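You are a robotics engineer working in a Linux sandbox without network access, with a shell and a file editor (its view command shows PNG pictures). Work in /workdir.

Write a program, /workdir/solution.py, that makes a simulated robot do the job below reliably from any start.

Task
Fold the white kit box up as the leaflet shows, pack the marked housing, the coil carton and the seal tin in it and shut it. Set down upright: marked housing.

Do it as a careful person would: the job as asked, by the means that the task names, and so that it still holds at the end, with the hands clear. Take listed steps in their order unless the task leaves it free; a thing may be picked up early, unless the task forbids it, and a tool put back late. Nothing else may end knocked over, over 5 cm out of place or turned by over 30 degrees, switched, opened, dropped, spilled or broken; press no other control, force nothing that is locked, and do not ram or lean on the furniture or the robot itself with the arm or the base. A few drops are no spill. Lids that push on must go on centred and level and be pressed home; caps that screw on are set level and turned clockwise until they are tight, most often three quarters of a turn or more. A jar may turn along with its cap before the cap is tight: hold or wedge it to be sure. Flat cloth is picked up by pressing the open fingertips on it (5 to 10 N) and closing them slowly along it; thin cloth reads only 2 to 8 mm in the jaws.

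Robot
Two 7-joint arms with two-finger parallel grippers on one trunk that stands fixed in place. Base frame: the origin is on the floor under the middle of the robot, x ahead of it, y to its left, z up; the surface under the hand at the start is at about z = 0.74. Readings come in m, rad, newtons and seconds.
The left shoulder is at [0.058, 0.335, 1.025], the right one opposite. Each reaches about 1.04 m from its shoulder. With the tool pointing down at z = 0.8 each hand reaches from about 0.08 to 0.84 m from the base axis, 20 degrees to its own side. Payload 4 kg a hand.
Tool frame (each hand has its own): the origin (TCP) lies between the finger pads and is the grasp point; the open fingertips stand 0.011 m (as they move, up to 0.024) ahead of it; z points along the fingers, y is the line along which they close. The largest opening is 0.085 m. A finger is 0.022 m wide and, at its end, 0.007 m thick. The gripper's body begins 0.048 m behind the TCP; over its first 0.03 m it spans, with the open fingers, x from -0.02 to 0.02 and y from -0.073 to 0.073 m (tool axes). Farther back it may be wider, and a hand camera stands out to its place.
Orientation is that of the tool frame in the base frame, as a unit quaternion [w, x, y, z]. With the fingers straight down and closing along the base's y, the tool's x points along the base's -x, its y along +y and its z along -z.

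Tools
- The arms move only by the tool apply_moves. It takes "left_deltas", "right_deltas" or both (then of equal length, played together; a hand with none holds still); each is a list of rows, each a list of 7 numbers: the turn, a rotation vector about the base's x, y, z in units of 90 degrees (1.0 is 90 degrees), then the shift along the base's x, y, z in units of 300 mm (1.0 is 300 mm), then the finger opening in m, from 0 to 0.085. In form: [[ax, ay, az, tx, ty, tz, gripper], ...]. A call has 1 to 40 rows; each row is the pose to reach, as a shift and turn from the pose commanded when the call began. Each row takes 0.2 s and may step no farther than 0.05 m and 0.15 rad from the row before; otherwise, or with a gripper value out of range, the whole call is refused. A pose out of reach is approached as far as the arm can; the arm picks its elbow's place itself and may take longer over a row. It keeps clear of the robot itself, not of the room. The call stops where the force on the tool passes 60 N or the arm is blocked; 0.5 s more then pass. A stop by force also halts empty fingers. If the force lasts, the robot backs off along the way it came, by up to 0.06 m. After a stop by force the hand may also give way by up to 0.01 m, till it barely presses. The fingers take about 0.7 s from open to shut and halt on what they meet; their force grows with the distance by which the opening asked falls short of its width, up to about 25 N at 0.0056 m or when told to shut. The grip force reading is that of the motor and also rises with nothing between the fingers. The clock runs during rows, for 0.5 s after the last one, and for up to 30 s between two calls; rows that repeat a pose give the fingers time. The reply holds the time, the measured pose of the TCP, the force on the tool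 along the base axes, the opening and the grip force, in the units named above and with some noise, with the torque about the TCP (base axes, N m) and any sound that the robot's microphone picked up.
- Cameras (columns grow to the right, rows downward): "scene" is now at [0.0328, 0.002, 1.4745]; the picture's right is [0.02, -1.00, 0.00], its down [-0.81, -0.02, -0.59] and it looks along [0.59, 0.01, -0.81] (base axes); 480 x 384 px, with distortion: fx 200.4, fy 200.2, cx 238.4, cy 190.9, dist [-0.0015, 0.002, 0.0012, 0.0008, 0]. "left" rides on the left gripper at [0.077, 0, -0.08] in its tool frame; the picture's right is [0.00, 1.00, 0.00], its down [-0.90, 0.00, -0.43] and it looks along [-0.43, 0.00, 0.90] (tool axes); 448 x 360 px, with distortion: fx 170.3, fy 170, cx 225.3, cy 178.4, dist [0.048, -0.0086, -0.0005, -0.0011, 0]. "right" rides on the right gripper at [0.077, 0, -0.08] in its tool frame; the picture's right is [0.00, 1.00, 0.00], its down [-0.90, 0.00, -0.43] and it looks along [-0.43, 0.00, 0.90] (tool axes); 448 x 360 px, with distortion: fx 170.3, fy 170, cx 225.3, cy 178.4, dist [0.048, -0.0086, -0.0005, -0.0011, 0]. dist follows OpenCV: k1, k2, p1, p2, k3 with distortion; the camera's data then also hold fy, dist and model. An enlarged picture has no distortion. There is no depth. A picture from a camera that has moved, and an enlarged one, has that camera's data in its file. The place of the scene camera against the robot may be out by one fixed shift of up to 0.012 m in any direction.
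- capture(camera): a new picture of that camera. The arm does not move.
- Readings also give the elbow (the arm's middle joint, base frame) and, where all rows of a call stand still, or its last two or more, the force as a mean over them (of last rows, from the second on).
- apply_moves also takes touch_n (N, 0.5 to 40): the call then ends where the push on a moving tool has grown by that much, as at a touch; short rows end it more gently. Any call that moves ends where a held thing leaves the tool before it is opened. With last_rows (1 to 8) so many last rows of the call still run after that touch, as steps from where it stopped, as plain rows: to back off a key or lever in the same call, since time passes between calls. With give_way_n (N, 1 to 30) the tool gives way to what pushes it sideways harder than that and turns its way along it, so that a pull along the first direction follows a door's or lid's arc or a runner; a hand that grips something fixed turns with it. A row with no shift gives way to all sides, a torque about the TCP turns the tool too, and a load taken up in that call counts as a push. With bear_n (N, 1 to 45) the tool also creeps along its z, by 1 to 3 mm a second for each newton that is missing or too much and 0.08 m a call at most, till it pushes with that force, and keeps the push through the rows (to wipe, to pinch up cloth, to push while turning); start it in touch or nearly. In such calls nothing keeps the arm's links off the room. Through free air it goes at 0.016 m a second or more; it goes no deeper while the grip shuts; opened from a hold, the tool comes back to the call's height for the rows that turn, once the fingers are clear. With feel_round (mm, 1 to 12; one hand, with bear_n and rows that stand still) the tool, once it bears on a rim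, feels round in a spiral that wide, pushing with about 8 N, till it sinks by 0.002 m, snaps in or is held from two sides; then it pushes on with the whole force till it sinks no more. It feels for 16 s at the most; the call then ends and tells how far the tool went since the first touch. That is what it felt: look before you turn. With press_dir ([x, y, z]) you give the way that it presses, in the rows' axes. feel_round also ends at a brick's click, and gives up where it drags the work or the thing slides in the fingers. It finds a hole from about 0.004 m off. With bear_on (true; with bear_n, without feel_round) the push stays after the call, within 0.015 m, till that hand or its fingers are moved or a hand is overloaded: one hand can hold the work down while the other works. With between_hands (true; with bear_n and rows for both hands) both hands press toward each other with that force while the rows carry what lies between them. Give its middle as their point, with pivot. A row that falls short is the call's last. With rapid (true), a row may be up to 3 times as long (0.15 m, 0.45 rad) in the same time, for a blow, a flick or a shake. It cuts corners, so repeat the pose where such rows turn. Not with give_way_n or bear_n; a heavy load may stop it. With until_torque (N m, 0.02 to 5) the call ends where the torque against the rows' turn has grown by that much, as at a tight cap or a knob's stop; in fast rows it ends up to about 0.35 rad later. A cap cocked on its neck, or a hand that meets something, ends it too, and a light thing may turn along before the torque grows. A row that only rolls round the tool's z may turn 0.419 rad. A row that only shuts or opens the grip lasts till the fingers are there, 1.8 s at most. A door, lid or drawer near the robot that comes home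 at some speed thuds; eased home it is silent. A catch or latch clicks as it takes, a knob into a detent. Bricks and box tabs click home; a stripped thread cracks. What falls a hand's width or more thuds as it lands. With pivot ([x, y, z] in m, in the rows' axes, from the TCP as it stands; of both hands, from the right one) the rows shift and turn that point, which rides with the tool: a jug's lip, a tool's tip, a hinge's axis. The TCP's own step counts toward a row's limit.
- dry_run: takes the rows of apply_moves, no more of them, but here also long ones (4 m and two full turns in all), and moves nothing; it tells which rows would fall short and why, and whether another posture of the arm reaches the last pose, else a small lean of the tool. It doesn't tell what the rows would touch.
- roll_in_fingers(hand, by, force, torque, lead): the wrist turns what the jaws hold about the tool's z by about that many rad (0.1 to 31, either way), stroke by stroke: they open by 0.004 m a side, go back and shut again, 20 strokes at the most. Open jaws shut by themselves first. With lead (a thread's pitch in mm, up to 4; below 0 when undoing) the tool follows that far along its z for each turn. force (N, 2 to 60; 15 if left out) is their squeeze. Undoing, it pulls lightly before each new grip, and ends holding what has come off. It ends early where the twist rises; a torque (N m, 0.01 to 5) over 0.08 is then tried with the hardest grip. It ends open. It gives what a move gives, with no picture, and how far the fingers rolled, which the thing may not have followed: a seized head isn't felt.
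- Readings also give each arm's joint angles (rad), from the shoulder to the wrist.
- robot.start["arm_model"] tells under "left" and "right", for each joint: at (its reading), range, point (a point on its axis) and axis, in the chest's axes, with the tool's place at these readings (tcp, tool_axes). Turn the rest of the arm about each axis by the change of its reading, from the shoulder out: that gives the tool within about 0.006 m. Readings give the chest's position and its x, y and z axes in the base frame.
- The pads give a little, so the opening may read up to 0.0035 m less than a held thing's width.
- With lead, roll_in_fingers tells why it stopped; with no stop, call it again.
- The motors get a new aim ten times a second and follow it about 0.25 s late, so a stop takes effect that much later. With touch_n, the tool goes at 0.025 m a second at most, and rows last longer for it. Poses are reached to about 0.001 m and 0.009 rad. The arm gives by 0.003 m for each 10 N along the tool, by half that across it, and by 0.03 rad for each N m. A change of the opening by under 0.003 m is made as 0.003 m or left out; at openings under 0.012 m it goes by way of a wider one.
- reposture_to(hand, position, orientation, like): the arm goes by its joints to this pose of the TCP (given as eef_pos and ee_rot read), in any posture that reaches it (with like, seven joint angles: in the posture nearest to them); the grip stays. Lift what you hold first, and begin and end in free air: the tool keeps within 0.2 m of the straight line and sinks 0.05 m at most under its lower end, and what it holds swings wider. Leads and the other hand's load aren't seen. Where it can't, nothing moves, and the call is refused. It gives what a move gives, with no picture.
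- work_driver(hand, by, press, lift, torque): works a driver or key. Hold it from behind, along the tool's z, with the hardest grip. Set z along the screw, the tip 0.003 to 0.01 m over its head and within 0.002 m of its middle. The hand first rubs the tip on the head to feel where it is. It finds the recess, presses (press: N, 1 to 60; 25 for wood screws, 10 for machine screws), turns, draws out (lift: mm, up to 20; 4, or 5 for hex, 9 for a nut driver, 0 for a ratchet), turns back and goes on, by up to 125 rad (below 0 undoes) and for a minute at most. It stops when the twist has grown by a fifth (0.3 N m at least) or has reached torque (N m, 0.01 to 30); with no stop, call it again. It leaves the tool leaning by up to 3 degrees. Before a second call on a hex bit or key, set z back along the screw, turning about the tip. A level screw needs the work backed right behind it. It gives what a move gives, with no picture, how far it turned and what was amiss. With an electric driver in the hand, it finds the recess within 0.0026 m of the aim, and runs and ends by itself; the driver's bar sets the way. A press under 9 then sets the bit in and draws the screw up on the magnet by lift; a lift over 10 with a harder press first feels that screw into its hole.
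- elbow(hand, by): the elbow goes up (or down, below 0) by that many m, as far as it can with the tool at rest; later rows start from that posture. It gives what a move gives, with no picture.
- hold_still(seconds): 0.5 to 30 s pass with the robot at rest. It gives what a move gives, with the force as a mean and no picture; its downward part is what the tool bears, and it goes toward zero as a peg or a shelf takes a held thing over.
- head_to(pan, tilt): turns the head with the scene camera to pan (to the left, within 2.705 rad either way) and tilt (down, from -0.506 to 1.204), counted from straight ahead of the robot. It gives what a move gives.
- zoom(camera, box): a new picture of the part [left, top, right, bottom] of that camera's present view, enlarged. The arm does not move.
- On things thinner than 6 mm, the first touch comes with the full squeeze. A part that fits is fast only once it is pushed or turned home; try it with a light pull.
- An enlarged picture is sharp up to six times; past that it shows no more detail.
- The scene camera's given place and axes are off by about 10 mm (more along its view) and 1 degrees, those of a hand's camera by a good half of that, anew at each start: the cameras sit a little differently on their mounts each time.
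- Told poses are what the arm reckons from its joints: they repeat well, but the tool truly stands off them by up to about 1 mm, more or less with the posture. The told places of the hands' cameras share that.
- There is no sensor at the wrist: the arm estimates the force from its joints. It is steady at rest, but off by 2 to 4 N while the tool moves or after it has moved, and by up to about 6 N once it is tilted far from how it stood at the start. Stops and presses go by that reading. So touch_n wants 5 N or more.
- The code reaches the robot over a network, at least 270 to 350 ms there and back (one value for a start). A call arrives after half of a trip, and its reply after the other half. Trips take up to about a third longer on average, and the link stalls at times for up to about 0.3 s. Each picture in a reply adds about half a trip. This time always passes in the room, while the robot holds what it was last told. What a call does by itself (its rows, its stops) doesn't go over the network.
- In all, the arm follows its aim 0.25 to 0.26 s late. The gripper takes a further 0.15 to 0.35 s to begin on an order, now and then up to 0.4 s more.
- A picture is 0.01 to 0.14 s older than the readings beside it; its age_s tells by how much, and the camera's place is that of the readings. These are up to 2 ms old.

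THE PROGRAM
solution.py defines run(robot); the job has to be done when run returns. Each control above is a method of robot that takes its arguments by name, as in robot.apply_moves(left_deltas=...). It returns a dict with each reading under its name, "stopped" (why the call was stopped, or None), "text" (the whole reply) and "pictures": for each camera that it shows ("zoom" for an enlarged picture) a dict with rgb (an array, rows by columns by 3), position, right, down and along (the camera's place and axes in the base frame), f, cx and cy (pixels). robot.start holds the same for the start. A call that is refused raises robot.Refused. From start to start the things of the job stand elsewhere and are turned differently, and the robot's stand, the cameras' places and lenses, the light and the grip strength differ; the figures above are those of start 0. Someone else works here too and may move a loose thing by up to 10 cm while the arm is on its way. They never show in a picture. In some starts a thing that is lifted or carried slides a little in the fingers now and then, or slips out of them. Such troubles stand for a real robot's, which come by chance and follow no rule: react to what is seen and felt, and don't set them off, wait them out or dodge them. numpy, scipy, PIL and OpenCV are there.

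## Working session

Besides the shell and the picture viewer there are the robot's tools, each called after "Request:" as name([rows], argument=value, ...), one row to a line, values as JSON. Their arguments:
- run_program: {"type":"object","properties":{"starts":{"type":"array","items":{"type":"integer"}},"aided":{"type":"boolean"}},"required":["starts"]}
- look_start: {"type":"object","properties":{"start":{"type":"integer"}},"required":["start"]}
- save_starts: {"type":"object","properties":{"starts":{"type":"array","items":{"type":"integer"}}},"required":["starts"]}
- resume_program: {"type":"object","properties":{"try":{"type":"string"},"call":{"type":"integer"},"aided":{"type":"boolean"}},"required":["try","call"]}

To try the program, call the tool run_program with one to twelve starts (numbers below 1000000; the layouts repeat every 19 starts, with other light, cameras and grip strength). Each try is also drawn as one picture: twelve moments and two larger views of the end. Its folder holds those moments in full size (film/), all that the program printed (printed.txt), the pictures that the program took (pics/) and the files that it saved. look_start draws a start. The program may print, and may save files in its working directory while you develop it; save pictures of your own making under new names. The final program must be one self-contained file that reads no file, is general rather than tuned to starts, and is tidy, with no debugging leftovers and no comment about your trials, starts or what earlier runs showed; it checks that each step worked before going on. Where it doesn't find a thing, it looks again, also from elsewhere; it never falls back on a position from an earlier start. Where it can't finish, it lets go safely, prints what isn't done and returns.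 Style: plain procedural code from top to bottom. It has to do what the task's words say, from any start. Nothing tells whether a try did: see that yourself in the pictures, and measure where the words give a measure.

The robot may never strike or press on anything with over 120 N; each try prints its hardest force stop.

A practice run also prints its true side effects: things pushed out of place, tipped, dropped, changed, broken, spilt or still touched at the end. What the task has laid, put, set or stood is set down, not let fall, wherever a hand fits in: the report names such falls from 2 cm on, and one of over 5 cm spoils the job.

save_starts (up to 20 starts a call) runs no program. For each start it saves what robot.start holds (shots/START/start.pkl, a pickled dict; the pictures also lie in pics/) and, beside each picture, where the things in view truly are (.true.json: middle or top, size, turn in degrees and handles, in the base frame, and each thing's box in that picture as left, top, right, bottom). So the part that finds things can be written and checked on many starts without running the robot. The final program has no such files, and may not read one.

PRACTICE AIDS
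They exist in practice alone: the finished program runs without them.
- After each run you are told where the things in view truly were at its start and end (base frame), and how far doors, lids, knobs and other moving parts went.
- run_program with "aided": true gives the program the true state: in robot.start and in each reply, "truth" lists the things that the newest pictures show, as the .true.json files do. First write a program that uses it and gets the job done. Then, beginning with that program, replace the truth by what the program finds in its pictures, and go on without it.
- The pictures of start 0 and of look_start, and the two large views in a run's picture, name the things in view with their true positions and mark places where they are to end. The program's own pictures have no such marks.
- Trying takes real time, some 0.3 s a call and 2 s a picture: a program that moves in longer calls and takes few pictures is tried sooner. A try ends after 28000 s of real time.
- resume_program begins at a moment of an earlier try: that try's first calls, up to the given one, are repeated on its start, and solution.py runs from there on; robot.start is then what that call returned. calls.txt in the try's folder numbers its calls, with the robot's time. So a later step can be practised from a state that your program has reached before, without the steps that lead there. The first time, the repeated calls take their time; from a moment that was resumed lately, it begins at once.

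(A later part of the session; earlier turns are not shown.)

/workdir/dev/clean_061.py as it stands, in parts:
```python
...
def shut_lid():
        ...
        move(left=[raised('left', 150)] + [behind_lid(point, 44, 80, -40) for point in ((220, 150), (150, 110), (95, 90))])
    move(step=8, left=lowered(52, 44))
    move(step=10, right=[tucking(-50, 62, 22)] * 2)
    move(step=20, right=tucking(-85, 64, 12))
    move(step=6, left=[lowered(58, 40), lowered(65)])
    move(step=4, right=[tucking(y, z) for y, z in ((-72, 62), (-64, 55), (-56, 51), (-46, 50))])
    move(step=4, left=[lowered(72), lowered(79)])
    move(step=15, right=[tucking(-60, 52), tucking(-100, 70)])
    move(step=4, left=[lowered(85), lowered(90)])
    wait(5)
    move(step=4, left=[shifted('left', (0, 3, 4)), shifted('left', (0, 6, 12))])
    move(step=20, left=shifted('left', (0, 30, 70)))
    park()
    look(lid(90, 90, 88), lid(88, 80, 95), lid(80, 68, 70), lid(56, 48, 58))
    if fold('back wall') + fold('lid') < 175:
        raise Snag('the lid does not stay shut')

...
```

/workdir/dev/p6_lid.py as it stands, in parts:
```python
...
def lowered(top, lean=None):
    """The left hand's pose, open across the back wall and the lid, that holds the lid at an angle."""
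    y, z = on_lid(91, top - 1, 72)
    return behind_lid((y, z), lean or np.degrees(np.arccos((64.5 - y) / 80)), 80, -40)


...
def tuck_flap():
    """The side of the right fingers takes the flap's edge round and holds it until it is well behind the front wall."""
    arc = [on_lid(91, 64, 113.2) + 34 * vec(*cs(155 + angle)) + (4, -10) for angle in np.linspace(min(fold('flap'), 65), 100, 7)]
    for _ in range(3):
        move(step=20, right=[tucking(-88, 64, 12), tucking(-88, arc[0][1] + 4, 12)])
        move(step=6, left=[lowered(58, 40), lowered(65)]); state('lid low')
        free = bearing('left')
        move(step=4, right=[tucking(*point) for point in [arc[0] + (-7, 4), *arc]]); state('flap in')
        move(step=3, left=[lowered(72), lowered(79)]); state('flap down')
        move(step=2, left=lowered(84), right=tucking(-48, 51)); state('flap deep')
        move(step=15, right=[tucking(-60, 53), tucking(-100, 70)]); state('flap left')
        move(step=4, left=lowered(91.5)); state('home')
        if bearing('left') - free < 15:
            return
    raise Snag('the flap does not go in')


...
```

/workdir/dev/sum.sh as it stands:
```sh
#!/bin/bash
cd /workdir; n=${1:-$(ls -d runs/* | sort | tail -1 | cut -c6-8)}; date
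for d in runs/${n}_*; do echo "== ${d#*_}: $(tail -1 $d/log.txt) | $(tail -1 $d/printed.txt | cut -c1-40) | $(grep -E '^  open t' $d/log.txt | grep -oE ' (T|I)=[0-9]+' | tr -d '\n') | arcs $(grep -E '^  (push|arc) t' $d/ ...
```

Request:
run_program(starts=[105,108,109,74,75,76], aided=true)

```text
start 105: the program ran to its end; ended at 622 s after 276 calls; force stops 0; side effects: none; picture: runs/067_start105/film.png
truly, at the start (base frame, m): white kit box middle [0.396, 0.129, 0.741], turned -2.0 degrees; marked housing middle [0.517, -0.022, 0.756], turned -158.0 degrees; white kit box inside top [0.396, 0.131, 0.743], turned -2.0 degrees; coil carton middle [0.625, -0.094, 0.755], turned -75.0 degrees; seal tin middle [0.287, -0.056, 0.75], turned -16.0 degrees; white kit box right front ear middle [0.496, 0.04, 0.741], turned to -0.0 degrees (shut 90.0, open 0.0); white kit box inner wall middle [0.391, -0.004, 0.741], turned to 0.0 degrees (shut 90.0, open 0.0); white kit box right lid wing middle [0.495, 0.289, 0.741], turned to 0.0 degrees (shut 90.0, open 0.0); white kit box right back ear middle [0.502, 0.208, 0.741], turned to 0.0 degrees (shut 90.0, open 0.0); white kit box wall top middle [0.392, 0.021, 0.741], turned to -0.0 degrees (shut 90.0, open 0.0); white kit box lid middle [0.402, 0.29, 0.741], turned to -0.0 degrees (shut 90.0, open 0.0); white kit box back wall middle [0.399, 0.212, 0.741], turned to -0.0 degrees (shut 90.0, open 0.0); white kit box front wall middle [0.393, 0.046, 0.741], turned to -0.0 degrees (shut 90.0, open 0.0); white kit box lid flap middle [0.404, 0.364, 0.741], turned to 0.0 degrees (shut 90.0, open 0.0); white kit box right side middle [0.499, 0.125, 0.741], turned to 0.0 degrees (shut 90.0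, open 0.0); red air hose middle [0.41, -0.335, 0.743]
truly, at the end (base frame, m): white kit box middle [0.437, 0.189, 0.741], turned 0.0 degrees; marked housing middle [0.432, 0.194, 0.759], turned 91.0 degrees; white kit box inside top [0.437, 0.19, 0.743], turned 0.0 degrees; coil carton middle [0.392, 0.193, 0.758], turned -89.0 degrees; seal tin middle [0.478, 0.196, 0.753], turned -54.0 degrees; red air hose middle [0.41, -0.335, 0.743]; red plug middle [0.291, -0.365, 0.747], turned -90.0 degrees; yellow plug middle [0.291, -0.425, 0.747], turned -90.0 degrees; red plug middle [0.291, -0.305, 0.747], turned -90.0 degrees; white kit box back wall middle [0.437, 0.251, 0.763], turned to 87.1 degrees (shut 90.0, open 0.0); white kit box left back ear middle [0.379, 0.247, 0.763], turned to 89.3 degrees (shut 90.0, open 0.0); white kit box right back ear middle [0.494, 0.247, 0.763], turned to 89.3 degrees (shut 90.0, open 0.0); white kit box lid middle [0.437, 0.196, 0.783], turned to 93.8 degrees (shut 90.0, open 0.0); white kit box left lid wing middle [0.36, 0.193, 0.768], turned to 92.0 degrees (shut 90.0, open 0.0); white kit box left side middle [0.355, 0.188, 0.763], turned to 89.3 degrees (shut 90.0, open 0.0); white kit box right lid wing middle [0.513, 0.194, 0.768], turned to 91.6 degrees (shut 90.0, open 0.0)
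truly, parts that move: white kit box right front ear turns from 90 (shut) to 0 (open) degrees: -0 at the start, -3.2 to 156.5 on the way, 89.5 at the end; white kit box inner wall turns from 90 (shut) to 0 (open) degrees: 0 at the start, 0 to 121.6 on the way, 88.7 at the end; white kit box right lid wing turns from 90 (shut) to 0 (open) degrees: 0 at the start, 0 to 157 on the way, 91.6 at the end; white kit box right back ear turns from 90 (shut) to 0 (open) degrees: 0 at the start, -3.2 to 156.5 on the way, 89.3 at the end; white kit box wall top turns from 90 (shut) to 0 (open) degrees: -0 at the start, -0 to 92.3 on the way, 90.4 at the end; white kit box lid turns from 90 (shut) to 0 (open) degrees: -0 at the start, -0.1 to 93.8 on the way, 93.8 at the end; white kit box back wall turns from 90 (shut) to 0 (open) degrees: -0 at the start, -0.3 to 90.6 on the way, 87.1 at the end; white kit box front wall turns from 90 (shut) to 0 (open) degrees: -0 at the start, -0 to 92.2 on the way, 89.3 at the end
The box is folded, packed and shut.

start 108: the program ran to its end; ended at 629 s after 273 calls; force stops 0; side effects: none; picture: runs/067_start108/film.png
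truly, at the start (base frame, m): white kit box middle [0.398, 0.152, 0.741], turned 21.0 degrees; marked housing middle [0.637, -0.066, 0.756], turned 129.0 degrees; white kit box inside top [0.397, 0.154, 0.743], turned 21.0 degrees; coil carton middle [0.49, -0.106, 0.755], turned -169.0 degrees; seal tin middle [0.405, -0.111, 0.75], turned 32.0 degrees; red air hose middle [0.46, -0.385, 0.743]; red plug middle [0.341, -0.355, 0.747], turned -90.0 degrees; white kit box right side middle [0.494, 0.188, 0.741], turned to 0.0 degrees (shut 90.0, open 0.0); white kit box right back ear middle [0.465, 0.265, 0.741], turned to 0.0 degrees (shut 90.0, open 0.0); white kit box right front ear middle [0.524, 0.108, 0.741], turned to -0.0 degrees (shut 90.0, open 0.0); red plug middle [0.341, -0.415, 0.747], turned -90.0 degrees; white kit box back wall middle [0.368, 0.23, 0.741], turned to -0.0 degrees (shut 90.0, open 0.0); white kit box right lid wing middle [0.427, 0.338, 0.741], turned to 0.0 degrees (shut 90.0, open 0.0); white kit box front wall middle [0.427, 0.074, 0.741], turned to -0.0 degrees (shut 90.0, open 0.0); leaflet middle [0.773, 0.239, 0.873], turned -87.0 degrees; white kit box wall top middle [0.436, 0.051, 0.741], turned to -0.0 degrees (shut 90.0, open 0.0)
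truly, at the end (base frame, m): white kit box middle [0.473, 0.172, 0.741], turned 0.0 degrees; marked housing middle [0.466, 0.176, 0.759], turned 89.0 degrees; white kit box inside top [0.473, 0.173, 0.743], turned 0.0 degrees; coil carton middle [0.428, 0.178, 0.758], turned -91.0 degrees; seal tin middle [0.514, 0.178, 0.753], turned 10.0 degrees; red plug middle [0.341, -0.355, 0.747], turned -90.0 degrees; red plug middle [0.341, -0.415, 0.747], turned -90.0 degrees; red air hose middle [0.46, -0.385, 0.743]; yellow plug middle [0.341, -0.475, 0.747], turned -90.0 degrees; white kit box left back ear middle [0.416, 0.231, 0.763], turned to 89.3 degrees (shut 90.0, open 0.0); white kit box back wall middle [0.473, 0.234, 0.763], turned to 87.3 degrees (shut 90.0, open 0.0); white kit box right back ear middle [0.531, 0.23, 0.763], turned to 89.3 degrees (shut 90.0, open 0.0); white kit box lid middle [0.473, 0.179, 0.783], turned to 93.9 degrees (shut 90.0, open 0.0); white kit box left lid wing middle [0.397, 0.177, 0.767], turned to 92.4 degrees (shut 90.0, open 0.0); white kit box left side middle [0.391, 0.172, 0.763], turned to 89.3 degrees (shut 90.0, open 0.0); white kit box right lid wing middle [0.549, 0.176, 0.767], turned to 91.9 degrees (shut 90.0, open 0.0)
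truly, parts that move: white kit box right side turns from 90 (shut) to 0 (open) degrees: 0 at the start, 0 to 136.2 on the way, 89.1 at the end; white kit box right back ear turns from 90 (shut) to 0 (open) degrees: 0 at the start, -3.8 to 156.3 on the way, 89.3 at the end; white kit box right front ear turns from 90 (shut) to 0 (open) degrees: -0 at the start, -3.8 to 152.7 on the way, 89.5 at the end; white kit box back wall turns from 90 (shut) to 0 (open) degrees: -0 at the start, -0.3 to 90.6 on the way, 87.3 at the end; white kit box right lid wing turns from 90 (shut) to 0 (open) degrees: 0 at the start, 0 to 156.9 on the way, 91.9 at the end; white kit box front wall turns from 90 (shut) to 0 (open) degrees: -0 at the start, -0 to 91.7 on the way, 89.3 at the end; white kit box wall top turns from 90 (shut) to 0 (open) degrees: -0 at the start, -0 to 90.1 on the way, 88.3 at the end; white kit box lid flap turns from 90 (shut) to 0 (open) degrees: 0 at the start, 0 to 105.4 on the way, 85.6 at the end
The box is folded, packed and shut.

start 109: the program ran to its end; ended at 632 s after 270 calls; force stops 0; side effects: none; picture: runs/067_start109/film.png
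truly, at the start (base frame, m): white kit box middle [0.363, 0.138, 0.741], turned -11.0 degrees; marked housing middle [0.266, -0.067, 0.756], turned -124.0 degrees; white kit box inside top [0.364, 0.14, 0.743], turned -11.0 degrees; coil carton middle [0.356, -0.143, 0.755], turned -89.0 degrees; seal tin middle [0.5, -0.079, 0.75], turned -103.0 degrees; white kit box right back ear middle [0.48, 0.199, 0.741], turned to 0.0 degrees (shut 90.0, open 0.0); white kit box right lid wing middle [0.486, 0.281, 0.741], turned to 0.0 degrees (shut 90.0, open 0.0); white kit box right side middle [0.464, 0.118, 0.741], turned to 0.0 degrees (shut 90.0, open 0.0); white kit box back wall middle [0.379, 0.22, 0.741], turned to -0.0 degrees (shut 90.0, open 0.0); white kit box lid middle [0.394, 0.296, 0.741], turned to -0.0 degrees (shut 90.0, open 0.0); leaflet middle [0.711, 0.123, 0.873], turned -98.0 degrees; white kit box lid flap middle [0.409, 0.369, 0.741], turned to 0.0 degrees (shut 90.0, open 0.0); white kit box right front ear middle [0.448, 0.035, 0.741], turned to -0.0 degrees (shut 90.0, open 0.0); white kit box left lid wing middle [0.304, 0.317, 0.741], turned to 0.0 degrees (shut 90.0, open 0.0); white kit box left back ear middle [0.278, 0.239, 0.741], turned to 0.0 degrees (shut 90.0, open 0.0); white kit box front wall middle [0.347, 0.056, 0.741], turned to -0.0 degrees (shut 90.0, open 0.0)
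truly, at the end (base frame, m): white kit box middle [0.429, 0.148, 0.741], turned -3.0 degrees; white kit box inside top [0.429, 0.15, 0.743], turned -3.0 degrees; seal tin middle [0.471, 0.15, 0.753], turned -124.0 degrees; red air hose middle [0.41, -0.435, 0.743]; red plug middle [0.291, -0.405, 0.747], turned -90.0 degrees; red plug middle [0.291, -0.465, 0.747], turned -90.0 degrees; yellow plug middle [0.291, -0.525, 0.747], turned -90.0 degrees; white kit box back wall middle [0.432, 0.211, 0.763], turned to 87.2 degrees (shut 90.0, open 0.0); white kit box right back ear middle [0.489, 0.203, 0.763], turned to 89.3 degrees (shut 90.0, open 0.0); white kit box lid middle [0.429, 0.155, 0.783], turned to 94.7 degrees (shut 90.0, open 0.0); white kit box left lid wing middle [0.353, 0.157, 0.767], turned to 93.4 degrees (shut 90.0, open 0.0); white kit box left side middle [0.347, 0.153, 0.763], turned to 89.5 degrees (shut 90.0, open 0.0); white kit box right lid wing middle [0.505, 0.149, 0.767], turned to 92.4 degrees (shut 90.0, open 0.0); white kit box right side middle [0.51, 0.144, 0.763], turned to 89.5 degrees (shut 90.0, open 0.0); folded work t-shirt middle [0.428, 0.788, 0.77], turned -89.0 degrees; white kit box wall top middle [0.426, 0.09, 0.784], turned to 92.5 degrees (shut 90.0, open 0.0)
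truly, parts that move: white kit box right back ear turns from 90 (shut) to 0 (open) degrees: 0 at the start, -3 to 154.3 on the way, 89.3 at the end; white kit box right lid wing turns from 90 (shut) to 0 (open) degrees: 0 at the start, 0 to 158.7 on the way, 92.4 at the end; white kit box right side turns from 90 (shut) to 0 (open) degrees: 0 at the start, 0 to 135.9 on the way, 89.5 at the end; white kit box back wall turns from 90 (shut) to 0 (open) degrees: -0 at the start, -0.4 to 90.6 on the way, 87.2 at the end; white kit box lid turns from 90 (shut) to 0 (open) degrees: -0 at the start, -0.2 to 94.7 on the way, 94.7 at the end; white kit box lid flap turns from 90 (shut) to 0 (open) degrees: 0 at the start, 0 to 105.3 on the way, 84.8 at the end; white kit box right front ear turns from 90 (shut) to 0 (open) degrees: -0 at the start, -3.1 to 155.5 on the way, 89.5 at the end; white kit box left lid wing turns from 90 (shut) to 0 (open) degrees: 0 at the start, 0 to 159.5 on the way, 93.4 at the end
The box is folded, packed and shut.

start 74: the program ran to its end; ended at 611 s after 274 calls; force stops 0; side effects: none; picture: runs/067_start74/film.png
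truly, at the start (base frame, m): white kit box middle [0.437, 0.082, 0.741], turned 18.0 degrees; marked housing middle [0.539, -0.159, 0.756], turned 108.0 degrees; white kit box inside top [0.436, 0.084, 0.743], turned 18.0 degrees; coil carton middle [0.449, -0.184, 0.755], turned -101.0 degrees; seal tin middle [0.314, -0.163, 0.75], turned -126.0 degrees; red air hose middle [0.46, -0.435, 0.743]; red plug middle [0.341, -0.405, 0.747], turned -90.0 degrees; white kit box back wall middle [0.411, 0.162, 0.741], turned to -0.0 degrees (shut 90.0, open 0.0); white kit box lid middle [0.387, 0.236, 0.741], turned to -0.0 degrees (shut 90.0, open 0.0); white kit box right back ear middle [0.509, 0.193, 0.741], turned to 0.0 degrees (shut 90.0, open 0.0); white kit box right lid wing middle [0.474, 0.267, 0.741], turned to 0.0 degrees (shut 90.0, open 0.0); white kit box right side middle [0.535, 0.114, 0.741], turned to 0.0 degrees (shut 90.0, open 0.0); white kit box left back ear middle [0.313, 0.129, 0.741], turned to 0.0 degrees (shut 90.0, open 0.0); red plug middle [0.341, -0.465, 0.747], turned -90.0 degrees; white kit box left lid wing middle [0.298, 0.209, 0.741], turned to 0.0 degrees (shut 90.0, open 0.0); white kit box left side middle [0.339, 0.05, 0.741], turned to 0.0 degrees (shut 90.0, open 0.0)
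truly, at the end (base frame, m): white kit box middle [0.471, 0.14, 0.741], turned -2.0 degrees; marked housing middle [0.466, 0.146, 0.759], turned 88.0 degrees; white kit box inside top [0.471, 0.142, 0.743], turned -2.0 degrees; coil carton middle [0.428, 0.149, 0.758], turned -93.0 degrees; seal tin middle [0.513, 0.145, 0.753], turned -151.0 degrees; red plug middle [0.341, -0.405, 0.747], turned -90.0 degrees; red air hose middle [0.46, -0.435, 0.743]; red plug middle [0.341, -0.465, 0.747], turned -90.0 degrees; yellow plug middle [0.341, -0.525, 0.747], turned -90.0 degrees; white kit box left back ear middle [0.415, 0.201, 0.763], turned to 89.3 degrees (shut 90.0, open 0.0); white kit box back wall middle [0.473, 0.203, 0.763], turned to 87.2 degrees (shut 90.0, open 0.0); white kit box right back ear middle [0.53, 0.197, 0.763], turned to 89.3 degrees (shut 90.0, open 0.0); white kit box lid middle [0.471, 0.147, 0.783], turned to 94.2 degrees (shut 90.0, open 0.0); white kit box left lid wing middle [0.394, 0.148, 0.767], turned to 92.0 degrees (shut 90.0, open 0.0); white kit box left side middle [0.389, 0.143, 0.763], turned to 89.5 degrees (shut 90.0, open 0.0); folded work t-shirt middle [0.478, 0.788, 0.77], turned -89.0 degrees
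truly, parts that move: white kit box back wall turns from 90 (shut) to 0 (open) degrees: -0 at the start, -0.5 to 90.6 on the way, 87.2 at the end; white kit box lid turns from 90 (shut) to 0 (open) degrees: -0 at the start, -0.1 to 94.2 on the way, 94.2 at the end; white kit box right back ear turns from 90 (shut) to 0 (open) degrees: 0 at the start, -4.8 to 154 on the way, 89.3 at the end; white kit box right lid wing turns from 90 (shut) to 0 (open) degrees: 0 at the start, 0 to 159.4 on the way, 93.4 at the end; white kit box right side turns from 90 (shut) to 0 (open) degrees: 0 at the start, 0 to 136.7 on the way, 89.5 at the end; white kit box left back ear turns from 90 (shut) to 0 (open) degrees: 0 at the start, -6.3 to 154.4 on the way, 89.3 at the end; white kit box left lid wing turns from 90 (shut) to 0 (open) degrees: 0 at the start, 0 to 156.9 on the way, 92 at the end; white kit box left side turns from 90 (shut) to 0 (open) degrees: 0 at the start, 0 to 137.4 on the way, 89.5 at the end
The box is folded, packed and shut.

start 75: the program ran to its end; ended at 651 s after 273 calls; force stops 0; side effects: none; picture: runs/067_start75/film.png
truly, at the start (base frame, m): white kit box middle [0.459, 0.2, 0.741], turned -5.0 degrees; marked housing middle [0.507, -0.115, 0.756], turned -57.0 degrees; white kit box inside top [0.459, 0.202, 0.743], turned -5.0 degrees; coil carton middle [0.27, -0.12, 0.755], turned -31.0 degrees; seal tin middle [0.331, 0.0, 0.75], turned 54.0 degrees; white kit box lid middle [0.472, 0.361, 0.741], turned to -0.0 degrees (shut 90.0, open 0.0); white kit box right lid wing middle [0.565, 0.356, 0.741], turned to 0.0 degrees (shut 90.0, open 0.0); white kit box lid flap middle [0.478, 0.434, 0.741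], turned to 0.0 degrees (shut 90.0, open 0.0); white kit box back wall middle [0.466, 0.283, 0.741], turned to -0.0 degrees (shut 90.0, open 0.0); white kit box right back ear middle [0.568, 0.274, 0.741], turned to 0.0 degrees (shut 90.0, open 0.0); white kit box left lid wing middle [0.38, 0.372, 0.741], turned to 0.0 degrees (shut 90.0, open 0.0); leaflet middle [0.721, 0.223, 0.873], turned -91.0 degrees; white kit box left back ear middle [0.363, 0.291, 0.741], turned to 0.0 degrees (shut 90.0, open 0.0); white kit box right side middle [0.562, 0.192, 0.741], turned to 0.0 degrees (shut 90.0, open 0.0); white kit box inner wall middle [0.448, 0.068, 0.741], turned to 0.0 degrees (shut 90.0, open 0.0); white kit box wall top middle [0.45, 0.093, 0.741], turned to -0.0 degrees (shut 90.0, open 0.0)
truly, at the end (base frame, m): white kit box middle [0.462, 0.208, 0.741], turned -1.0 degrees; marked housing middle [0.457, 0.214, 0.759], turned -91.0 degrees; white kit box inside top [0.462, 0.209, 0.743], turned -1.0 degrees; seal tin middle [0.504, 0.212, 0.753], turned 14.0 degrees; red air hose middle [0.41, -0.335, 0.743]; red plug middle [0.291, -0.365, 0.747], turned -90.0 degrees; yellow plug middle [0.291, -0.425, 0.747], turned -90.0 degrees; red plug middle [0.291, -0.305, 0.747], turned -90.0 degrees; white kit box left back ear middle [0.406, 0.267, 0.763], turned to 89.3 degrees (shut 90.0, open 0.0); white kit box back wall middle [0.463, 0.27, 0.763], turned to 87.2 degrees (shut 90.0, open 0.0); white kit box right back ear middle [0.52, 0.265, 0.763], turned to 89.3 degrees (shut 90.0, open 0.0); white kit box lid middle [0.462, 0.215, 0.782], turned to 94.9 degrees (shut 90.0, open 0.0); white kit box left lid wing middle [0.385, 0.214, 0.767],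 turned to 91.3 degrees (shut 90.0, open 0.0); white kit box left side middle [0.38, 0.21, 0.763], turned to 89.6 degrees (shut 90.0, open 0.0); white kit box right lid wing middle [0.538, 0.211, 0.767], turned to 93.7 degrees (shut 90.0, open 0.0); white kit box right side middle [0.543, 0.206, 0.763], turned to 89.6 degrees (shut 90.0, open 0.0)
truly, parts that move: white kit box lid turns from 90 (shut) to 0 (open) degrees: -0 at the start, -0.2 to 94.9 on the way, 94.9 at the end; white kit box right lid wing turns from 90 (shut) to 0 (open) degrees: 0 at the start, 0 to 160.6 on the way, 93.7 at the end; white kit box lid flap turns from 90 (shut) to 0 (open) degrees: 0 at the start, 0 to 107.6 on the way, 84.6 at the end; white kit box back wall turns from 90 (shut) to 0 (open) degrees: -0 at the start, -0.6 to 90.6 on the way, 87.2 at the end; white kit box right back ear turns from 90 (shut) to 0 (open) degrees: 0 at the start, -3.7 to 154.3 on the way, 89.3 at the end; white kit box left lid wing turns from 90 (shut) to 0 (open) degrees: 0 at the start, 0 to 156.1 on the way, 91.3 at the end; white kit box left back ear turns from 90 (shut) to 0 (open) degrees: 0 at the start, -5.3 to 153.6 on the way, 89.3 at the end; white kit box right side turns from 90 (shut) to 0 (open) degrees: 0 at the start, 0 to 136.2 on the way, 89.6 at the end
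The box is folded, packed and shut.

start 76: the program ran to its end; ended at 765 s after 309 calls; force stops 0; side effects: none; picture: runs/067_start76/film.png
truly, at the start (base frame, m): white kit box middle [0.553, 0.071, 0.741], turned -147.0 degrees; marked housing middle [0.404, 0.014, 0.756], turned -137.0 degrees; white kit box inside top [0.553, 0.069, 0.743], turned -147.0 degrees; coil carton middle [0.516, -0.14, 0.755], turned 95.0 degrees; seal tin middle [0.767, -0.171, 0.75], turned -65.0 degrees; white kit box wall top middle [0.494, 0.162, 0.741], turned to -0.0 degrees (shut 90.0, open 0.0); white kit box front wall middle [0.507, 0.141, 0.741], turned to -0.0 degrees (shut 90.0, open 0.0); white kit box inner wall middle [0.481, 0.182, 0.741], turned to 0.0 degrees (shut 90.0, open 0.0); white kit box left front ear middle [0.593, 0.198, 0.741], turned to -0.0 degrees (shut 90.0, open 0.0); white kit box right front ear middle [0.42, 0.087, 0.741], turned to -0.0 degrees (shut 90.0, open 0.0); white kit box left side middle [0.639, 0.127, 0.741], turned to 0.0 degrees (shut 90.0, open 0.0); white kit box right side middle [0.466, 0.015, 0.741], turned to 0.0 degrees (shut 90.0, open 0.0); white kit box back wall middle [0.598, 0.001, 0.741], turned to -0.0 degrees (shut 90.0, open 0.0); white kit box left back ear middle [0.684, 0.057, 0.741], turned to 0.0 degrees (shut 90.0, open 0.0); white kit box right lid wing middle [0.563, -0.117, 0.741], turned to 0.0 degrees (shut 90.0, open 0.0); red plug middle [0.441, -0.355, 0.747], turned -90.0 degrees
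truly, at the end (base frame, m): white kit box middle [0.552, 0.18, 0.741], turned -4.0 degrees; marked housing middle [0.547, 0.187, 0.759], turned -94.0 degrees; white kit box inside top [0.552, 0.182, 0.743], turned -4.0 degrees; coil carton middle [0.507, 0.189, 0.758], turned 86.0 degrees; seal tin middle [0.593, 0.184, 0.753], turned -69.0 degrees; red plug middle [0.441, -0.355, 0.747], turned -90.0 degrees; red plug middle [0.441, -0.415, 0.747], turned -90.0 degrees; yellow plug middle [0.441, -0.475, 0.747], turned -90.0 degrees; red air hose middle [0.56, -0.385, 0.743]; white kit box left back ear middle [0.498, 0.242, 0.763], turned to 89.3 degrees (shut 90.0, open 0.0); white kit box back wall middle [0.556, 0.243, 0.763], turned to 87.2 degrees (shut 90.0, open 0.0); white kit box left lid wing middle [0.476, 0.19, 0.767], turned to 92.8 degrees (shut 90.0, open 0.0); white kit box left side middle [0.47, 0.185, 0.763], turned to 89.5 degrees (shut 90.0, open 0.0); white kit box lid middle [0.552, 0.187, 0.783], turned to 94.7 degrees (shut 90.0, open 0.0); white kit box right back ear middle [0.613, 0.235, 0.763], turned to 89.3 degrees (shut 90.0, open 0.0); white kit box left front ear middle [0.493, 0.125, 0.763], turned to 89.5 degrees (shut 90.0, open 0.0)
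truly, parts that move: white kit box wall top turns from 90 (shut) to 0 (open) degrees: -0 at the start, -0 to 95 on the way, 92.5 at the end; white kit box front wall turns from 90 (shut) to 0 (open) degrees: -0 at the start, -0 to 92.5 on the way, 89.3 at the end; white kit box inner wall turns from 90 (shut) to 0 (open) degrees: 0 at the start, 0 to 123.3 on the way, 86.5 at the end; white kit box left front ear turns from 90 (shut) to 0 (open) degrees: -0 at the start, -6 to 154.5 on the way, 89.5 at the end; white kit box right front ear turns from 90 (shut) to 0 (open) degrees: -0 at the start, -2.7 to 155.7 on the way, 89.5 at the end; white kit box left side turns from 90 (shut) to 0 (open) degrees: 0 at the start, -0.1 to 137.3 on the way, 89.5 at the end; white kit box right side turns from 90 (shut) to 0 (open) degrees: 0 at the start, 0 to 135.7 on the way, 89.5 at the end; white kit box back wall turns from 90 (shut) to 0 (open) degrees: -0 at the start, -0.5 to 90.6 on the way, 87.2 at the end
The box is folded, packed and shut.
```

```bash
cd /workdir; sh dev/sum.sh; for d in runs/067_* ; do echo $d; sed -n '/^RAISE THE FLAP/,/^PACK/p' $d/log.txt | sed -E 's/ (Ls|Rs|LFe|RFe|LBe|RBe|F|I|T|Lw|Rw)=[0-9-]+//g' | grep -E "over|look" | tail -2 | cut -c1-110;  sed -n '/^SHUT THE LID/,$p' $d/log.txt | grep -E "^  (lid low|flap in|flap deep|home|look.*Lid)" | sed -E 's/ (Ls|Rs|LFe|RFe|LBe|RBe|F|I|T|Lw|Rw)=[0-9-]+//g; s/ t[0-9]+//; s/off [^,]*,([^,]*),[^ ]*/off \1/; s/ g[0-9]+//g'; done
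```

```text
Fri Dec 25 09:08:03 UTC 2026
== start105: end t622 cpu 21 | The box is folded, packed and shut. |  T=91 I=89 | arcs Ls=37 Rs=45 Lw=40 Rw=56 Fl=47  |  B=87 Lid=94
== start108: end t628 cpu 21 | The box is folded, packed and shut. |  T=90 I=91 | arcs Ls=36 Rs=47 Lw=38 Rw=44 Fl=45  |  B=87 Lid=94
== start109: end t632 cpu 21 | The box is folded, packed and shut. |  T=94 I=86 | arcs Ls=36 Rs=45 Lw=39 Rw=48 Fl=45  |  B=87 Lid=95
== start74: end t611 cpu 20 | The box is folded, packed and shut. |  T=93 I=88 | arcs Ls=35 Rs=46 Lw=37 Rw=46 Fl=47  |  B=87 Lid=94
== start75: end t650 cpu 20 | The box is folded, packed and shut. |  T=94 I=86 | arcs Ls=36 Rs=45 Lw=40 Rw=49 Fl=46  |  B=87 Lid=95
== start76: end t765 cpu 25 | The box is folded, packed and shut. |  T=95 I=86 | arcs Ls=36 Rs=46 Lw=36 Rw=45 Fl=46  |  B=87 Lid=95
runs/067_start105
  over t401 Fl=97 off -1.3,-1.7,-0.6 | L 21,202,31 F-4,5,-0 g24 R -22,162,5 F-4,-7,29 g0
  look v40 moved 0.8 q0.91 s0.55 err -1.4,-2.3,-0.6 Fl=61(55)
  look v62 moved 2.4 q0.87 s0.73 err -1.5,-2.4,-0.5 B=93(?) Lid=25(26) Fl=52(54)
  lid low B=91 Lid=63 Fl=54 off -3.7 | L 1,31,56 F-2,1,3 R 0,-99,70 F0,-1,1
  flap in B=86 Lid=68 Fl=106 off -3.3 | L 0,31,56 F-2,2,3 R 1,-58,49 F0,-4,-1
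  flap deep B=87 Lid=88 Fl=90 off 1.7 | L 1,28,40 F-2,2,2 R 0,-59,50 F-1,-4,0
  home B=87 Lid=94 Fl=86 off 0.5 | L 1,27,32 F-4,-1,1 R 1,-112,68 F-0,-0,-0
  look v63 moved 2.7 q0.91 s1.00 err -1.5,-2.1,-0.4 B=90(87) Lid=86(94) Fl=88(?)
runs/067_start108
  over t411 Fl=97 off -0.1,-1.4,0.1 | L 21,203,31 F-2,4,2 g24 R -21,161,5 F-2,-3,25 g0
  look v40 moved 0.3 q0.92 s0.56 err -0.0,-1.7,0.1 Fl=61(55)
  look v61 moved 2.3 q0.86 s0.72 err -0.2,-1.4,0.2 B=93(?) Lid=25(27) Fl=59(54)
  lid low B=91 Lid=64 Fl=54 off -2.7 | L 0,31,56 F-2,0,1 R -0,-99,67 F-0,-1,0
  flap in B=88 Lid=66 Fl=105 off -2.4 | L 0,31,57 F-2,2,2 R -0,-58,49 F1,-4,0
  flap deep B=86 Lid=86 Fl=91 off 0.6 | L 1,28,42 F-3,3,5 R -1,-61,48 F1,-4,0
  home B=88 Lid=93 Fl=86 off -0.3 | L -0,27,32 F-1,-0,2 R -0,-111,68 F1,-0,1
  look v62 moved 1.1 q0.92 s1.00 err -0.2,-1.2,0.5 B=90(87) Lid=94(94) Fl=96(?)
runs/067_start109
  over t412 Fl=95 off -0.1,-1.5,0.1 | L 21,204,30 F0,3,2 g25 R -22,161,5 F-6,-7,30 g0
  look v39 moved 0.4 q0.92 s0.54 err 0.2,-1.7,0.2 Fl=60(53)
  look v60 moved 2.2 q0.79 s0.73 err -0.3,-1.7,0.2 B=93(?) Lid=25(26) Fl=52(53)
  lid low B=91 Lid=64 Fl=53 off -3.1 | L -1,31,56 F-1,-1,2 R -0,-99,70 F-1,0,-1
  flap in B=87 Lid=68 Fl=105 off -3.1 | L -0,31,56 F-0,0,2 R -0,-58,49 F-2,-4,-1
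  flap deep B=86 Lid=86 Fl=91 off 0.9 | L 1,28,42 F-2,2,5 R -0,-60,49 F-2,-3,-0
  home B=87 Lid=95 Fl=85 off -0.4 | L -0,26,31 F1,-1,0 R 0,-111,68 F-3,-0,-0
  look v61 moved 1.3 q0.96 s1.00 err -0.6,-1.7,0.4 B=90(87) Lid=91(95) Fl=99(?)
runs/067_start74
  over t403 Fl=98 off -0.7,-1.6,0.1 | L 20,202,30 F2,3,1 g24 R -23,161,5 F-1,-4,27 g0
  look v40 moved 0.3 q0.93 s0.56 err -0.7,-1.9,0.1 Fl=61(55)
  look v61 moved 1.8 q0.81 s0.72 err -1.1,-1.7,0.1 B=92(?) Lid=25(27) Fl=56(55)
  lid low B=91 Lid=64 Fl=55 off -3.2 | L -1,30,56 F1,1,0 R 1,-99,67 F-1,0,0
  flap in B=89 Lid=66 Fl=109 off -3.2 | L -1,31,56 F1,2,0 R 1,-57,49 F0,-2,-0
  flap deep B=86 Lid=86 Fl=91 off 1.2 | L 0,28,42 F1,3,2 R 1,-60,48 F1,-4,0
  home B=87 Lid=94 Fl=85 off -0.1 | L 0,26,32 F0,-0,1 R -0,-111,68 F2,2,0
  look v62 moved 1.6 q0.95 s1.00 err -0.6,-1.9,0.1 B=90(87) Lid=93(94) Fl=102(?)
runs/067_start75
  over t417 Fl=96 off -0.6,-1.5,-0.2 | L 20,203,31 F1,6,3 g25 R -21,163,5 F-4,-4,25 g0
  look v39 moved 0.2 q0.92 s0.55 err -0.4,-1.7,-0.3 Fl=61(54)
  look v62 moved 2.4 q0.73 s0.73 err -1.0,-1.7,-0.5 B=93(?) Lid=24(27) Fl=54(47)
  lid low B=91 Lid=63 Fl=47 off -3.7 | L 1,31,56 F2,3,2 R -0,-99,69 F-1,-0,-1
  flap in B=83 Lid=70 Fl=98 off -3.4 | L 1,31,58 F1,4,4 R 0,-59,48 F-2,-3,-1
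  flap deep B=86 Lid=85 Fl=91 off 0.3 | L 1,28,42 F1,3,6 R 1,-61,48 F-1,-2,-2
  home B=87 Lid=95 Fl=85 off -0.4 | L 0,27,31 F1,2,3 R -0,-111,68 F-2,1,-1
  look v63 moved 1.7 q0.92 s1.00 err -0.7,-1.6,-0.0 B=90(87) Lid=94(95) Fl=86(?)
runs/067_start76
  over t547 Fl=94 off -0.5,-2.1,0.3 | L 21,203,31 F-2,4,1 g25 R -20,163,6 F-2,0,23 g0
  look v47 moved 0.3 q0.92 s0.58 err -0.3,-2.3,0.3 Fl=60(53)
  look v67 moved 1.5 q0.87 s0.74 err -0.4,-1.8,-0.0 B=93(?) Lid=25(27) Fl=46(45)
  lid low B=91 Lid=64 Fl=45 off -2.8 | L 1,30,56 F-0,0,1 R 0,-100,73 F-0,-2,-1
  flap in B=87 Lid=67 Fl=104 off -2.8 | L 1,31,57 F0,1,2 R -0,-58,49 F-1,-4,-0
  flap deep B=86 Lid=88 Fl=90 off 0.2 | L 2,30,40 F-2,6,7 R 0,-61,49 F1,-4,-2
  home B=87 Lid=95 Fl=85 off 0.3 | L 0,26,31 F0,-1,0 R 0,-111,69 F-2,2,-0
  look v68 moved 2.2 q0.92 s1.00 err -0.1,-2.2,0.3 B=90(87) Lid=91(95) Fl=89(?)
```

```bash
cd /workdir; for d in runs/067_start75 runs/067_start76; do sed -n '/^RAISE THE FLAP/,$p' $d/log.txt | sed -E 's/ (Ls|Rs|LFe|RFe|LBe|RBe|F|I|T|Lw|Rw)=[0-9-]+//g' | grep -E "Fl=|SHUT|KEY|STOP" | cut -c1-150 | head -18; done
```

```text
  arc t410 Fl=46 off 0.4,0.8,-0.3 | L 21,228,29 F-1,14,7 g27 R -20,165,5 F-7,-16,29 g0
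  over t417 Fl=96 off -0.6,-1.5,-0.2 | L 20,203,31 F1,6,3 g25 R -21,163,5 F-4,-4,25 g0
  look v39 moved 0.2 q0.92 s0.55 err -0.4,-1.7,-0.3 Fl=61(54)
SHUT THE LID
  lid push t584 Lid=1 Fl=55 off -0.1,-1.3,-0.3 | L 1,191,22 F0,8,0 g62 R 0,-59,47 F-6,-6,27 g0
  lid arc t588 Lid=12 Fl=54 off 0.2,-1.0,-0.4 | L 0,171,82 F-0,2,1 g60 R 1,-59,47 F-6,-6,26 g0
  lid rel t594 B=5 Fl=54 off 0.2,-1.1,-0.4 | L 1,258,132 F2,1,1 g60 R 1,-59,47 F-5,-6,26 g0
  lid under t598 Lid=2 Fl=54 off 0.4,-0.8,-0.3 | L 0,215,10 F0,6,2 g0 R 2,-59,47 F-5,-5,26 g0
  lid up t604 Lid=27 Fl=47 off 0.9,-0.5,-0.2 | L -0,18,132 F1,5,2 g0 R 2,-59,48 F-4,-5,25 g0
  look v62 moved 2.4 q0.73 s0.73 err -1.0,-1.7,-0.5 B=93(?) Lid=24(27) Fl=54(47)
  lid 52 t615 B=91 Lid=51 Fl=47 off -0.9,-1.4,-0.4 | L 1,34,63 F2,4,2 g80 R 0,-60,47 F-4,-4,25 g0
  lid low t620 B=91 Lid=63 Fl=47 off -0.1,-3.7,-0.4 | L 1,31,56 F2,3,2 g80 R -0,-99,69 F-1,-0,-1 g0
  flap in t624 B=83 Lid=70 Fl=98 off 0.2,-3.4,0.1 | L 1,31,58 F1,4,4 g82 R 0,-59,48 F-2,-3,-1 g0
  flap down t626 B=86 Lid=80 Fl=108 off 0.2,-3.4,0.1 | L 1,27,48 F1,2,6 g82 R 1,-59,48 F-1,-3,-2 g0
  flap deep t628 B=86 Lid=85 Fl=91 off 0.1,0.3,0.1 | L 1,28,42 F1,3,6 g82 R 1,-61,48 F-1,-2,-2 g0
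  flap left t629 B=86 Lid=86 Fl=91 off 0.1,-0.4,0.2 | L 1,27,41 F1,3,3 g82 R -0,-111,69 F-2,1,-1 g0
  home t631 B=87 Lid=95 Fl=85 off 0.1,-0.4,0.2 | L 0,27,31 F1,2,3 g80 R -0,-111,68 F-2,1,-1 g0
  look v63 moved 1.7 q0.92 s1.00 err -0.7,-1.6,-0.0 B=90(87) Lid=94(95) Fl=86(?)
  arc t539 Fl=46 off 0.4,-0.4,0.3 | L 22,228,29 F0,11,6 g26 R -19,165,5 F-7,-14,28 g0
  over t547 Fl=94 off -0.5,-2.1,0.3 | L 21,203,31 F-2,4,1 g25 R -20,163,6 F-2,0,23 g0
  look v47 moved 0.3 q0.92 s0.58 err -0.3,-2.3,0.3 Fl=60(53)
SHUT THE LID
  lid push t697 Lid=2 Fl=54 off 0.1,-1.4,0.3 | L 0,189,22 F-2,3,1 g61 R -0,-59,47 F-5,-6,24 g0
  lid arc t700 Lid=12 Fl=53 off 0.1,-1.4,0.3 | L -0,170,83 F0,2,-0 g61 R -0,-59,47 F-5,-6,23 g0
  lid rel t706 B=4 Fl=53 off 0.2,-1.3,0.3 | L 0,258,131 F0,-1,-2 g60 R 0,-59,47 F-4,-4,23 g0
  lid under t710 Lid=2 Fl=54 off 0.3,-1.1,0.1 | L -0,215,10 F2,3,-0 g0 R 1,-59,47 F-4,-4,23 g0
  lid up t717 Lid=27 Fl=45 off 0.8,-1.1,0.2 | L 0,18,132 F0,1,1 g0 R 1,-60,47 F-4,-4,22 g0
  look v67 moved 1.5 q0.87 s0.74 err -0.4,-1.8,-0.0 B=93(?) Lid=25(27) Fl=46(45)
  lid 52 t728 B=91 Lid=51 Fl=45 off -0.3,-1.5,0.0 | L 0,34,63 F0,-1,3 g81 R -0,-60,47 F-3,-3,22 g0
  lid low t733 B=91 Lid=64 Fl=45 off -0.3,-2.8,0.0 | L 1,30,56 F-0,0,1 g81 R 0,-100,73 F-0,-2,-1 g0
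  flap in t738 B=87 Lid=67 Fl=104 off -0.2,-2.8,0.0 | L 1,31,57 F0,1,2 g81 R -0,-58,49 F-1,-4,-0 g0
  flap down t739 B=86 Lid=81 Fl=104 off -0.2,-1.8,0.0 | L 1,27,47 F-1,0,5 g82 R -0,-59,48 F-0,-4,0 g0
  flap deep t741 B=86 Lid=88 Fl=90 off 0.6,0.2,0.0 | L 2,30,40 F-2,6,7 g75 R 0,-61,49 F1,-4,-2 g0
   STOP stopped in row 4 (left hand): the held thing left the tool; the comman
  flap left t744 B=87 Lid=88 Fl=90 off 0.5,0.3,0.0 | L 0,27,40 F1,-0,-0 g80 R -0,-111,69 F-1,1,0 g0
  home t745 B=87 Lid=95 Fl=85 off 0.5,0.3,0.0 | L 0,26,31 F0,-1,0 g79 R 0,-111,69 F-2,2,-0 g0
```

```bash
cd /workdir; python3 - <<'EOF'
def sub(f, a, b):
    s = open(f).read(); assert s.count(a) == 1, (f, a, s.count(a)); open(f, 'w').write(s.replace(a, b))
sub('dev/p6_lid.py', "lowered(91.5)", "lowered(90)")
sub('dev/p6_lid.py', "free < 15", "free < 12")
sub('dev/p6_lid.py', "< 173", "< 171")
EOF
python3 dev/mk.py "_l, _t = lowered, tucking; n = [0]
def lw(top, lean=None):
    if top == 65: n[0] += 1
    return _l(75 if n[0] == 1 and top in (79, 84) else top, lean)
def tk(y, z, lean=10):
    return _t(-95, 70, lean) if n[0] == 2 and y != -88 else _t(y, z, lean)
globals().update(lowered=lw, tucking=tk)
job_from('shut the lid')" 67:108 'shut the lid'
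```

```text
/workdir/runs/067_start108 537.0 call ['235']
```

Request:
resume_program(try="067_start108", call=235, aided=true)

```text
start 108: the program ran to its end; ended at 629 s after 36 calls; force stops 0; side effects: none; picture: runs/068_start108/film.png
truly, at the start (base frame, m): white kit box middle [0.398, 0.152, 0.741], turned 21.0 degrees; marked housing middle [0.637, -0.066, 0.756], turned 129.0 degrees; white kit box inside top [0.397, 0.154, 0.743], turned 21.0 degrees; coil carton middle [0.49, -0.106, 0.755], turned -169.0 degrees; seal tin middle [0.405, -0.111, 0.75], turned 32.0 degrees; red air hose middle [0.46, -0.385, 0.743]; red plug middle [0.341, -0.355, 0.747], turned -90.0 degrees; white kit box right side middle [0.494, 0.188, 0.741], turned to 0.0 degrees (shut 90.0, open 0.0); white kit box right back ear middle [0.465, 0.265, 0.741], turned to 0.0 degrees (shut 90.0, open 0.0); white kit box right front ear middle [0.524, 0.108, 0.741], turned to -0.0 degrees (shut 90.0, open 0.0); red plug middle [0.341, -0.415, 0.747], turned -90.0 degrees; white kit box back wall middle [0.368, 0.23, 0.741], turned to -0.0 degrees (shut 90.0, open 0.0); white kit box right lid wing middle [0.427, 0.338, 0.741], turned to 0.0 degrees (shut 90.0, open 0.0); white kit box front wall middle [0.427, 0.074, 0.741], turned to -0.0 degrees (shut 90.0, open 0.0); leaflet middle [0.773, 0.239, 0.873], turned -87.0 degrees; white kit box wall top middle [0.436, 0.051, 0.741], turned to -0.0 degrees (shut 90.0, open 0.0)
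truly, at the end (base frame, m): white kit box middle [0.473, 0.168, 0.741], turned -1.0 degrees; marked housing middle [0.466, 0.173, 0.759], turned 89.0 degrees; white kit box inside top [0.473, 0.17, 0.743], turned -1.0 degrees; coil carton middle [0.429, 0.175, 0.758], turned -91.0 degrees; seal tin middle [0.514, 0.175, 0.753], turned 9.0 degrees; red plug middle [0.341, -0.355, 0.747], turned -90.0 degrees; red plug middle [0.341, -0.415, 0.747], turned -90.0 degrees; red air hose middle [0.46, -0.385, 0.743]; yellow plug middle [0.341, -0.475, 0.747], turned -90.0 degrees; white kit box left back ear middle [0.416, 0.228, 0.763], turned to 89.4 degrees (shut 90.0, open 0.0); white kit box back wall middle [0.474, 0.231, 0.763], turned to 87.8 degrees (shut 90.0, open 0.0); white kit box right back ear middle [0.531, 0.226, 0.763], turned to 89.4 degrees (shut 90.0, open 0.0); white kit box lid middle [0.473, 0.175, 0.784], turned to 92.3 degrees (shut 90.0, open 0.0); white kit box left lid wing middle [0.397, 0.173, 0.769], turned to 92.9 degrees (shut 90.0, open 0.0); white kit box left side middle [0.391, 0.169, 0.763], turned to 89.1 degrees (shut 90.0, open 0.0); white kit box right lid wing middle [0.55, 0.171, 0.769], turned to 92.4 degrees (shut 90.0, open 0.0)
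truly, parts that move: white kit box right side turns from 90 (shut) to 0 (open) degrees: 0 at the start, 0 to 136.2 on the way, 89.1 at the end; white kit box right back ear turns from 90 (shut) to 0 (open) degrees: 0 at the start, -3.8 to 156.3 on the way, 89.4 at the end; white kit box right front ear turns from 90 (shut) to 0 (open) degrees: -0 at the start, -3.8 to 152.7 on the way, 89.5 at the end; white kit box back wall turns from 90 (shut) to 0 (open) degrees: -0 at the start, -0.3 to 90.6 on the way, 87.8 at the end; white kit box right lid wing turns from 90 (shut) to 0 (open) degrees: 0 at the start, 0 to 156.9 on the way, 92.4 at the end; white kit box front wall turns from 90 (shut) to 0 (open) degrees: -0 at the start, -0 to 91.7 on the way, 89.3 at the end; white kit box wall top turns from 90 (shut) to 0 (open) degrees: -0 at the start, -0 to 90.1 on the way, 88.3 at the end; white kit box lid flap turns from 90 (shut) to 0 (open) degrees: 0 at the start, 0 to 113.2 on the way, 87.4 at the end
The box is folded, packed and shut.
```

```bash
cd /workdir; cat runs/068_*/log.txt | sed -E 's/ (Ls|Rs|LFe|RFe|LBe|RBe|F|I|T)=[0-9-]+//g' | cut -c1-170 | tail -n +11
```

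```text
  opened t590 B=91 Lid=30 Lw=93 Rw=92 off 0.0,-1.4,0.2 | L 0,58,75 F-2,-0,-1 g81 R -0,-60,47 F-5,-4,26 g0
  lid 52 t593 B=91 Lid=51 Fl=54 Rw=92 off 0.3,-1.4,0.4 | L 0,34,63 F-1,-0,2 g81 R 0,-60,47 F-4,-5,26 g0
  lid low t598 B=91 Lid=64 Fl=54 Lw=93 Rw=92 off 0.4,-3.4,-0.5 | L 1,31,56 F-2,1,0 g81 R -0,-99,67 F1,-1,1 g0
  flap in t602 B=88 Lid=66 Fl=108 Rw=92 off 0.4,-3.4,-0.5 | L 1,31,56 F-2,2,1 g81 R 0,-58,49 F1,-5,1 g0
  flap down t604 B=87 Lid=76 Fl=113 Rw=92 off 0.4,-3.4,-0.5 | L 1,29,50 F-3,2,4 g82 R -0,-58,48 F-1,-5,0 g0
  flap deep t605 B=86 Lid=77 Fl=108 Rw=92 off 0.4,-3.4,-0.5 | L 1,29,50 F-2,2,2 g82 R -0,-59,49 F-1,-3,0 g0
  flap left t607 B=86 Lid=78 Fl=93 Lw=93 Rw=92 off 0.5,-3.3,-0.5 | L 1,29,49 F-2,2,2 g81 R -0,-111,68 F-0,-0,0 g0
  home t609 B=88 Lid=92 Fl=88 Lw=93 Rw=92 off 0.5,-3.7,-0.5 | L 1,27,33 F-1,0,2 g81 R -0,-111,68 F-0,-0,0 g0
  look v4 moved 2.2 q0.92 s1.00 err 0.2,-1.8,0.1 B=90(88) Lid=95(92) Fl=95(?)
  shut t628 B=88 Lid=92 Lw=93 Rw=92 off 0.2,-1.8,0.1 | L -78,280,250 F-0,-1,-1 g85 R -65,-551,251 F0,1,1 g85
end t628 cpu 2
```

```bash
cd /workdir; python3 dev/mk.py "_l, _t = lowered, tucking; n = [0]
def lw(top, lean=None):
    if top == 65: n[0] += 1
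    return _l(72 if n[0] == 1 and top in (79, 84) else top, lean)
def tk(y, z, lean=10):
    return _t(-95, 70, lean) if n[0] == 2 and y != -88 else _t(y, z, lean)
globals().update(lowered=lw, tucking=tk)
job_from('shut the lid')" 67:108 'shut the lid'
```

```text
/workdir/runs/067_start108 537.0 call ['235']
```

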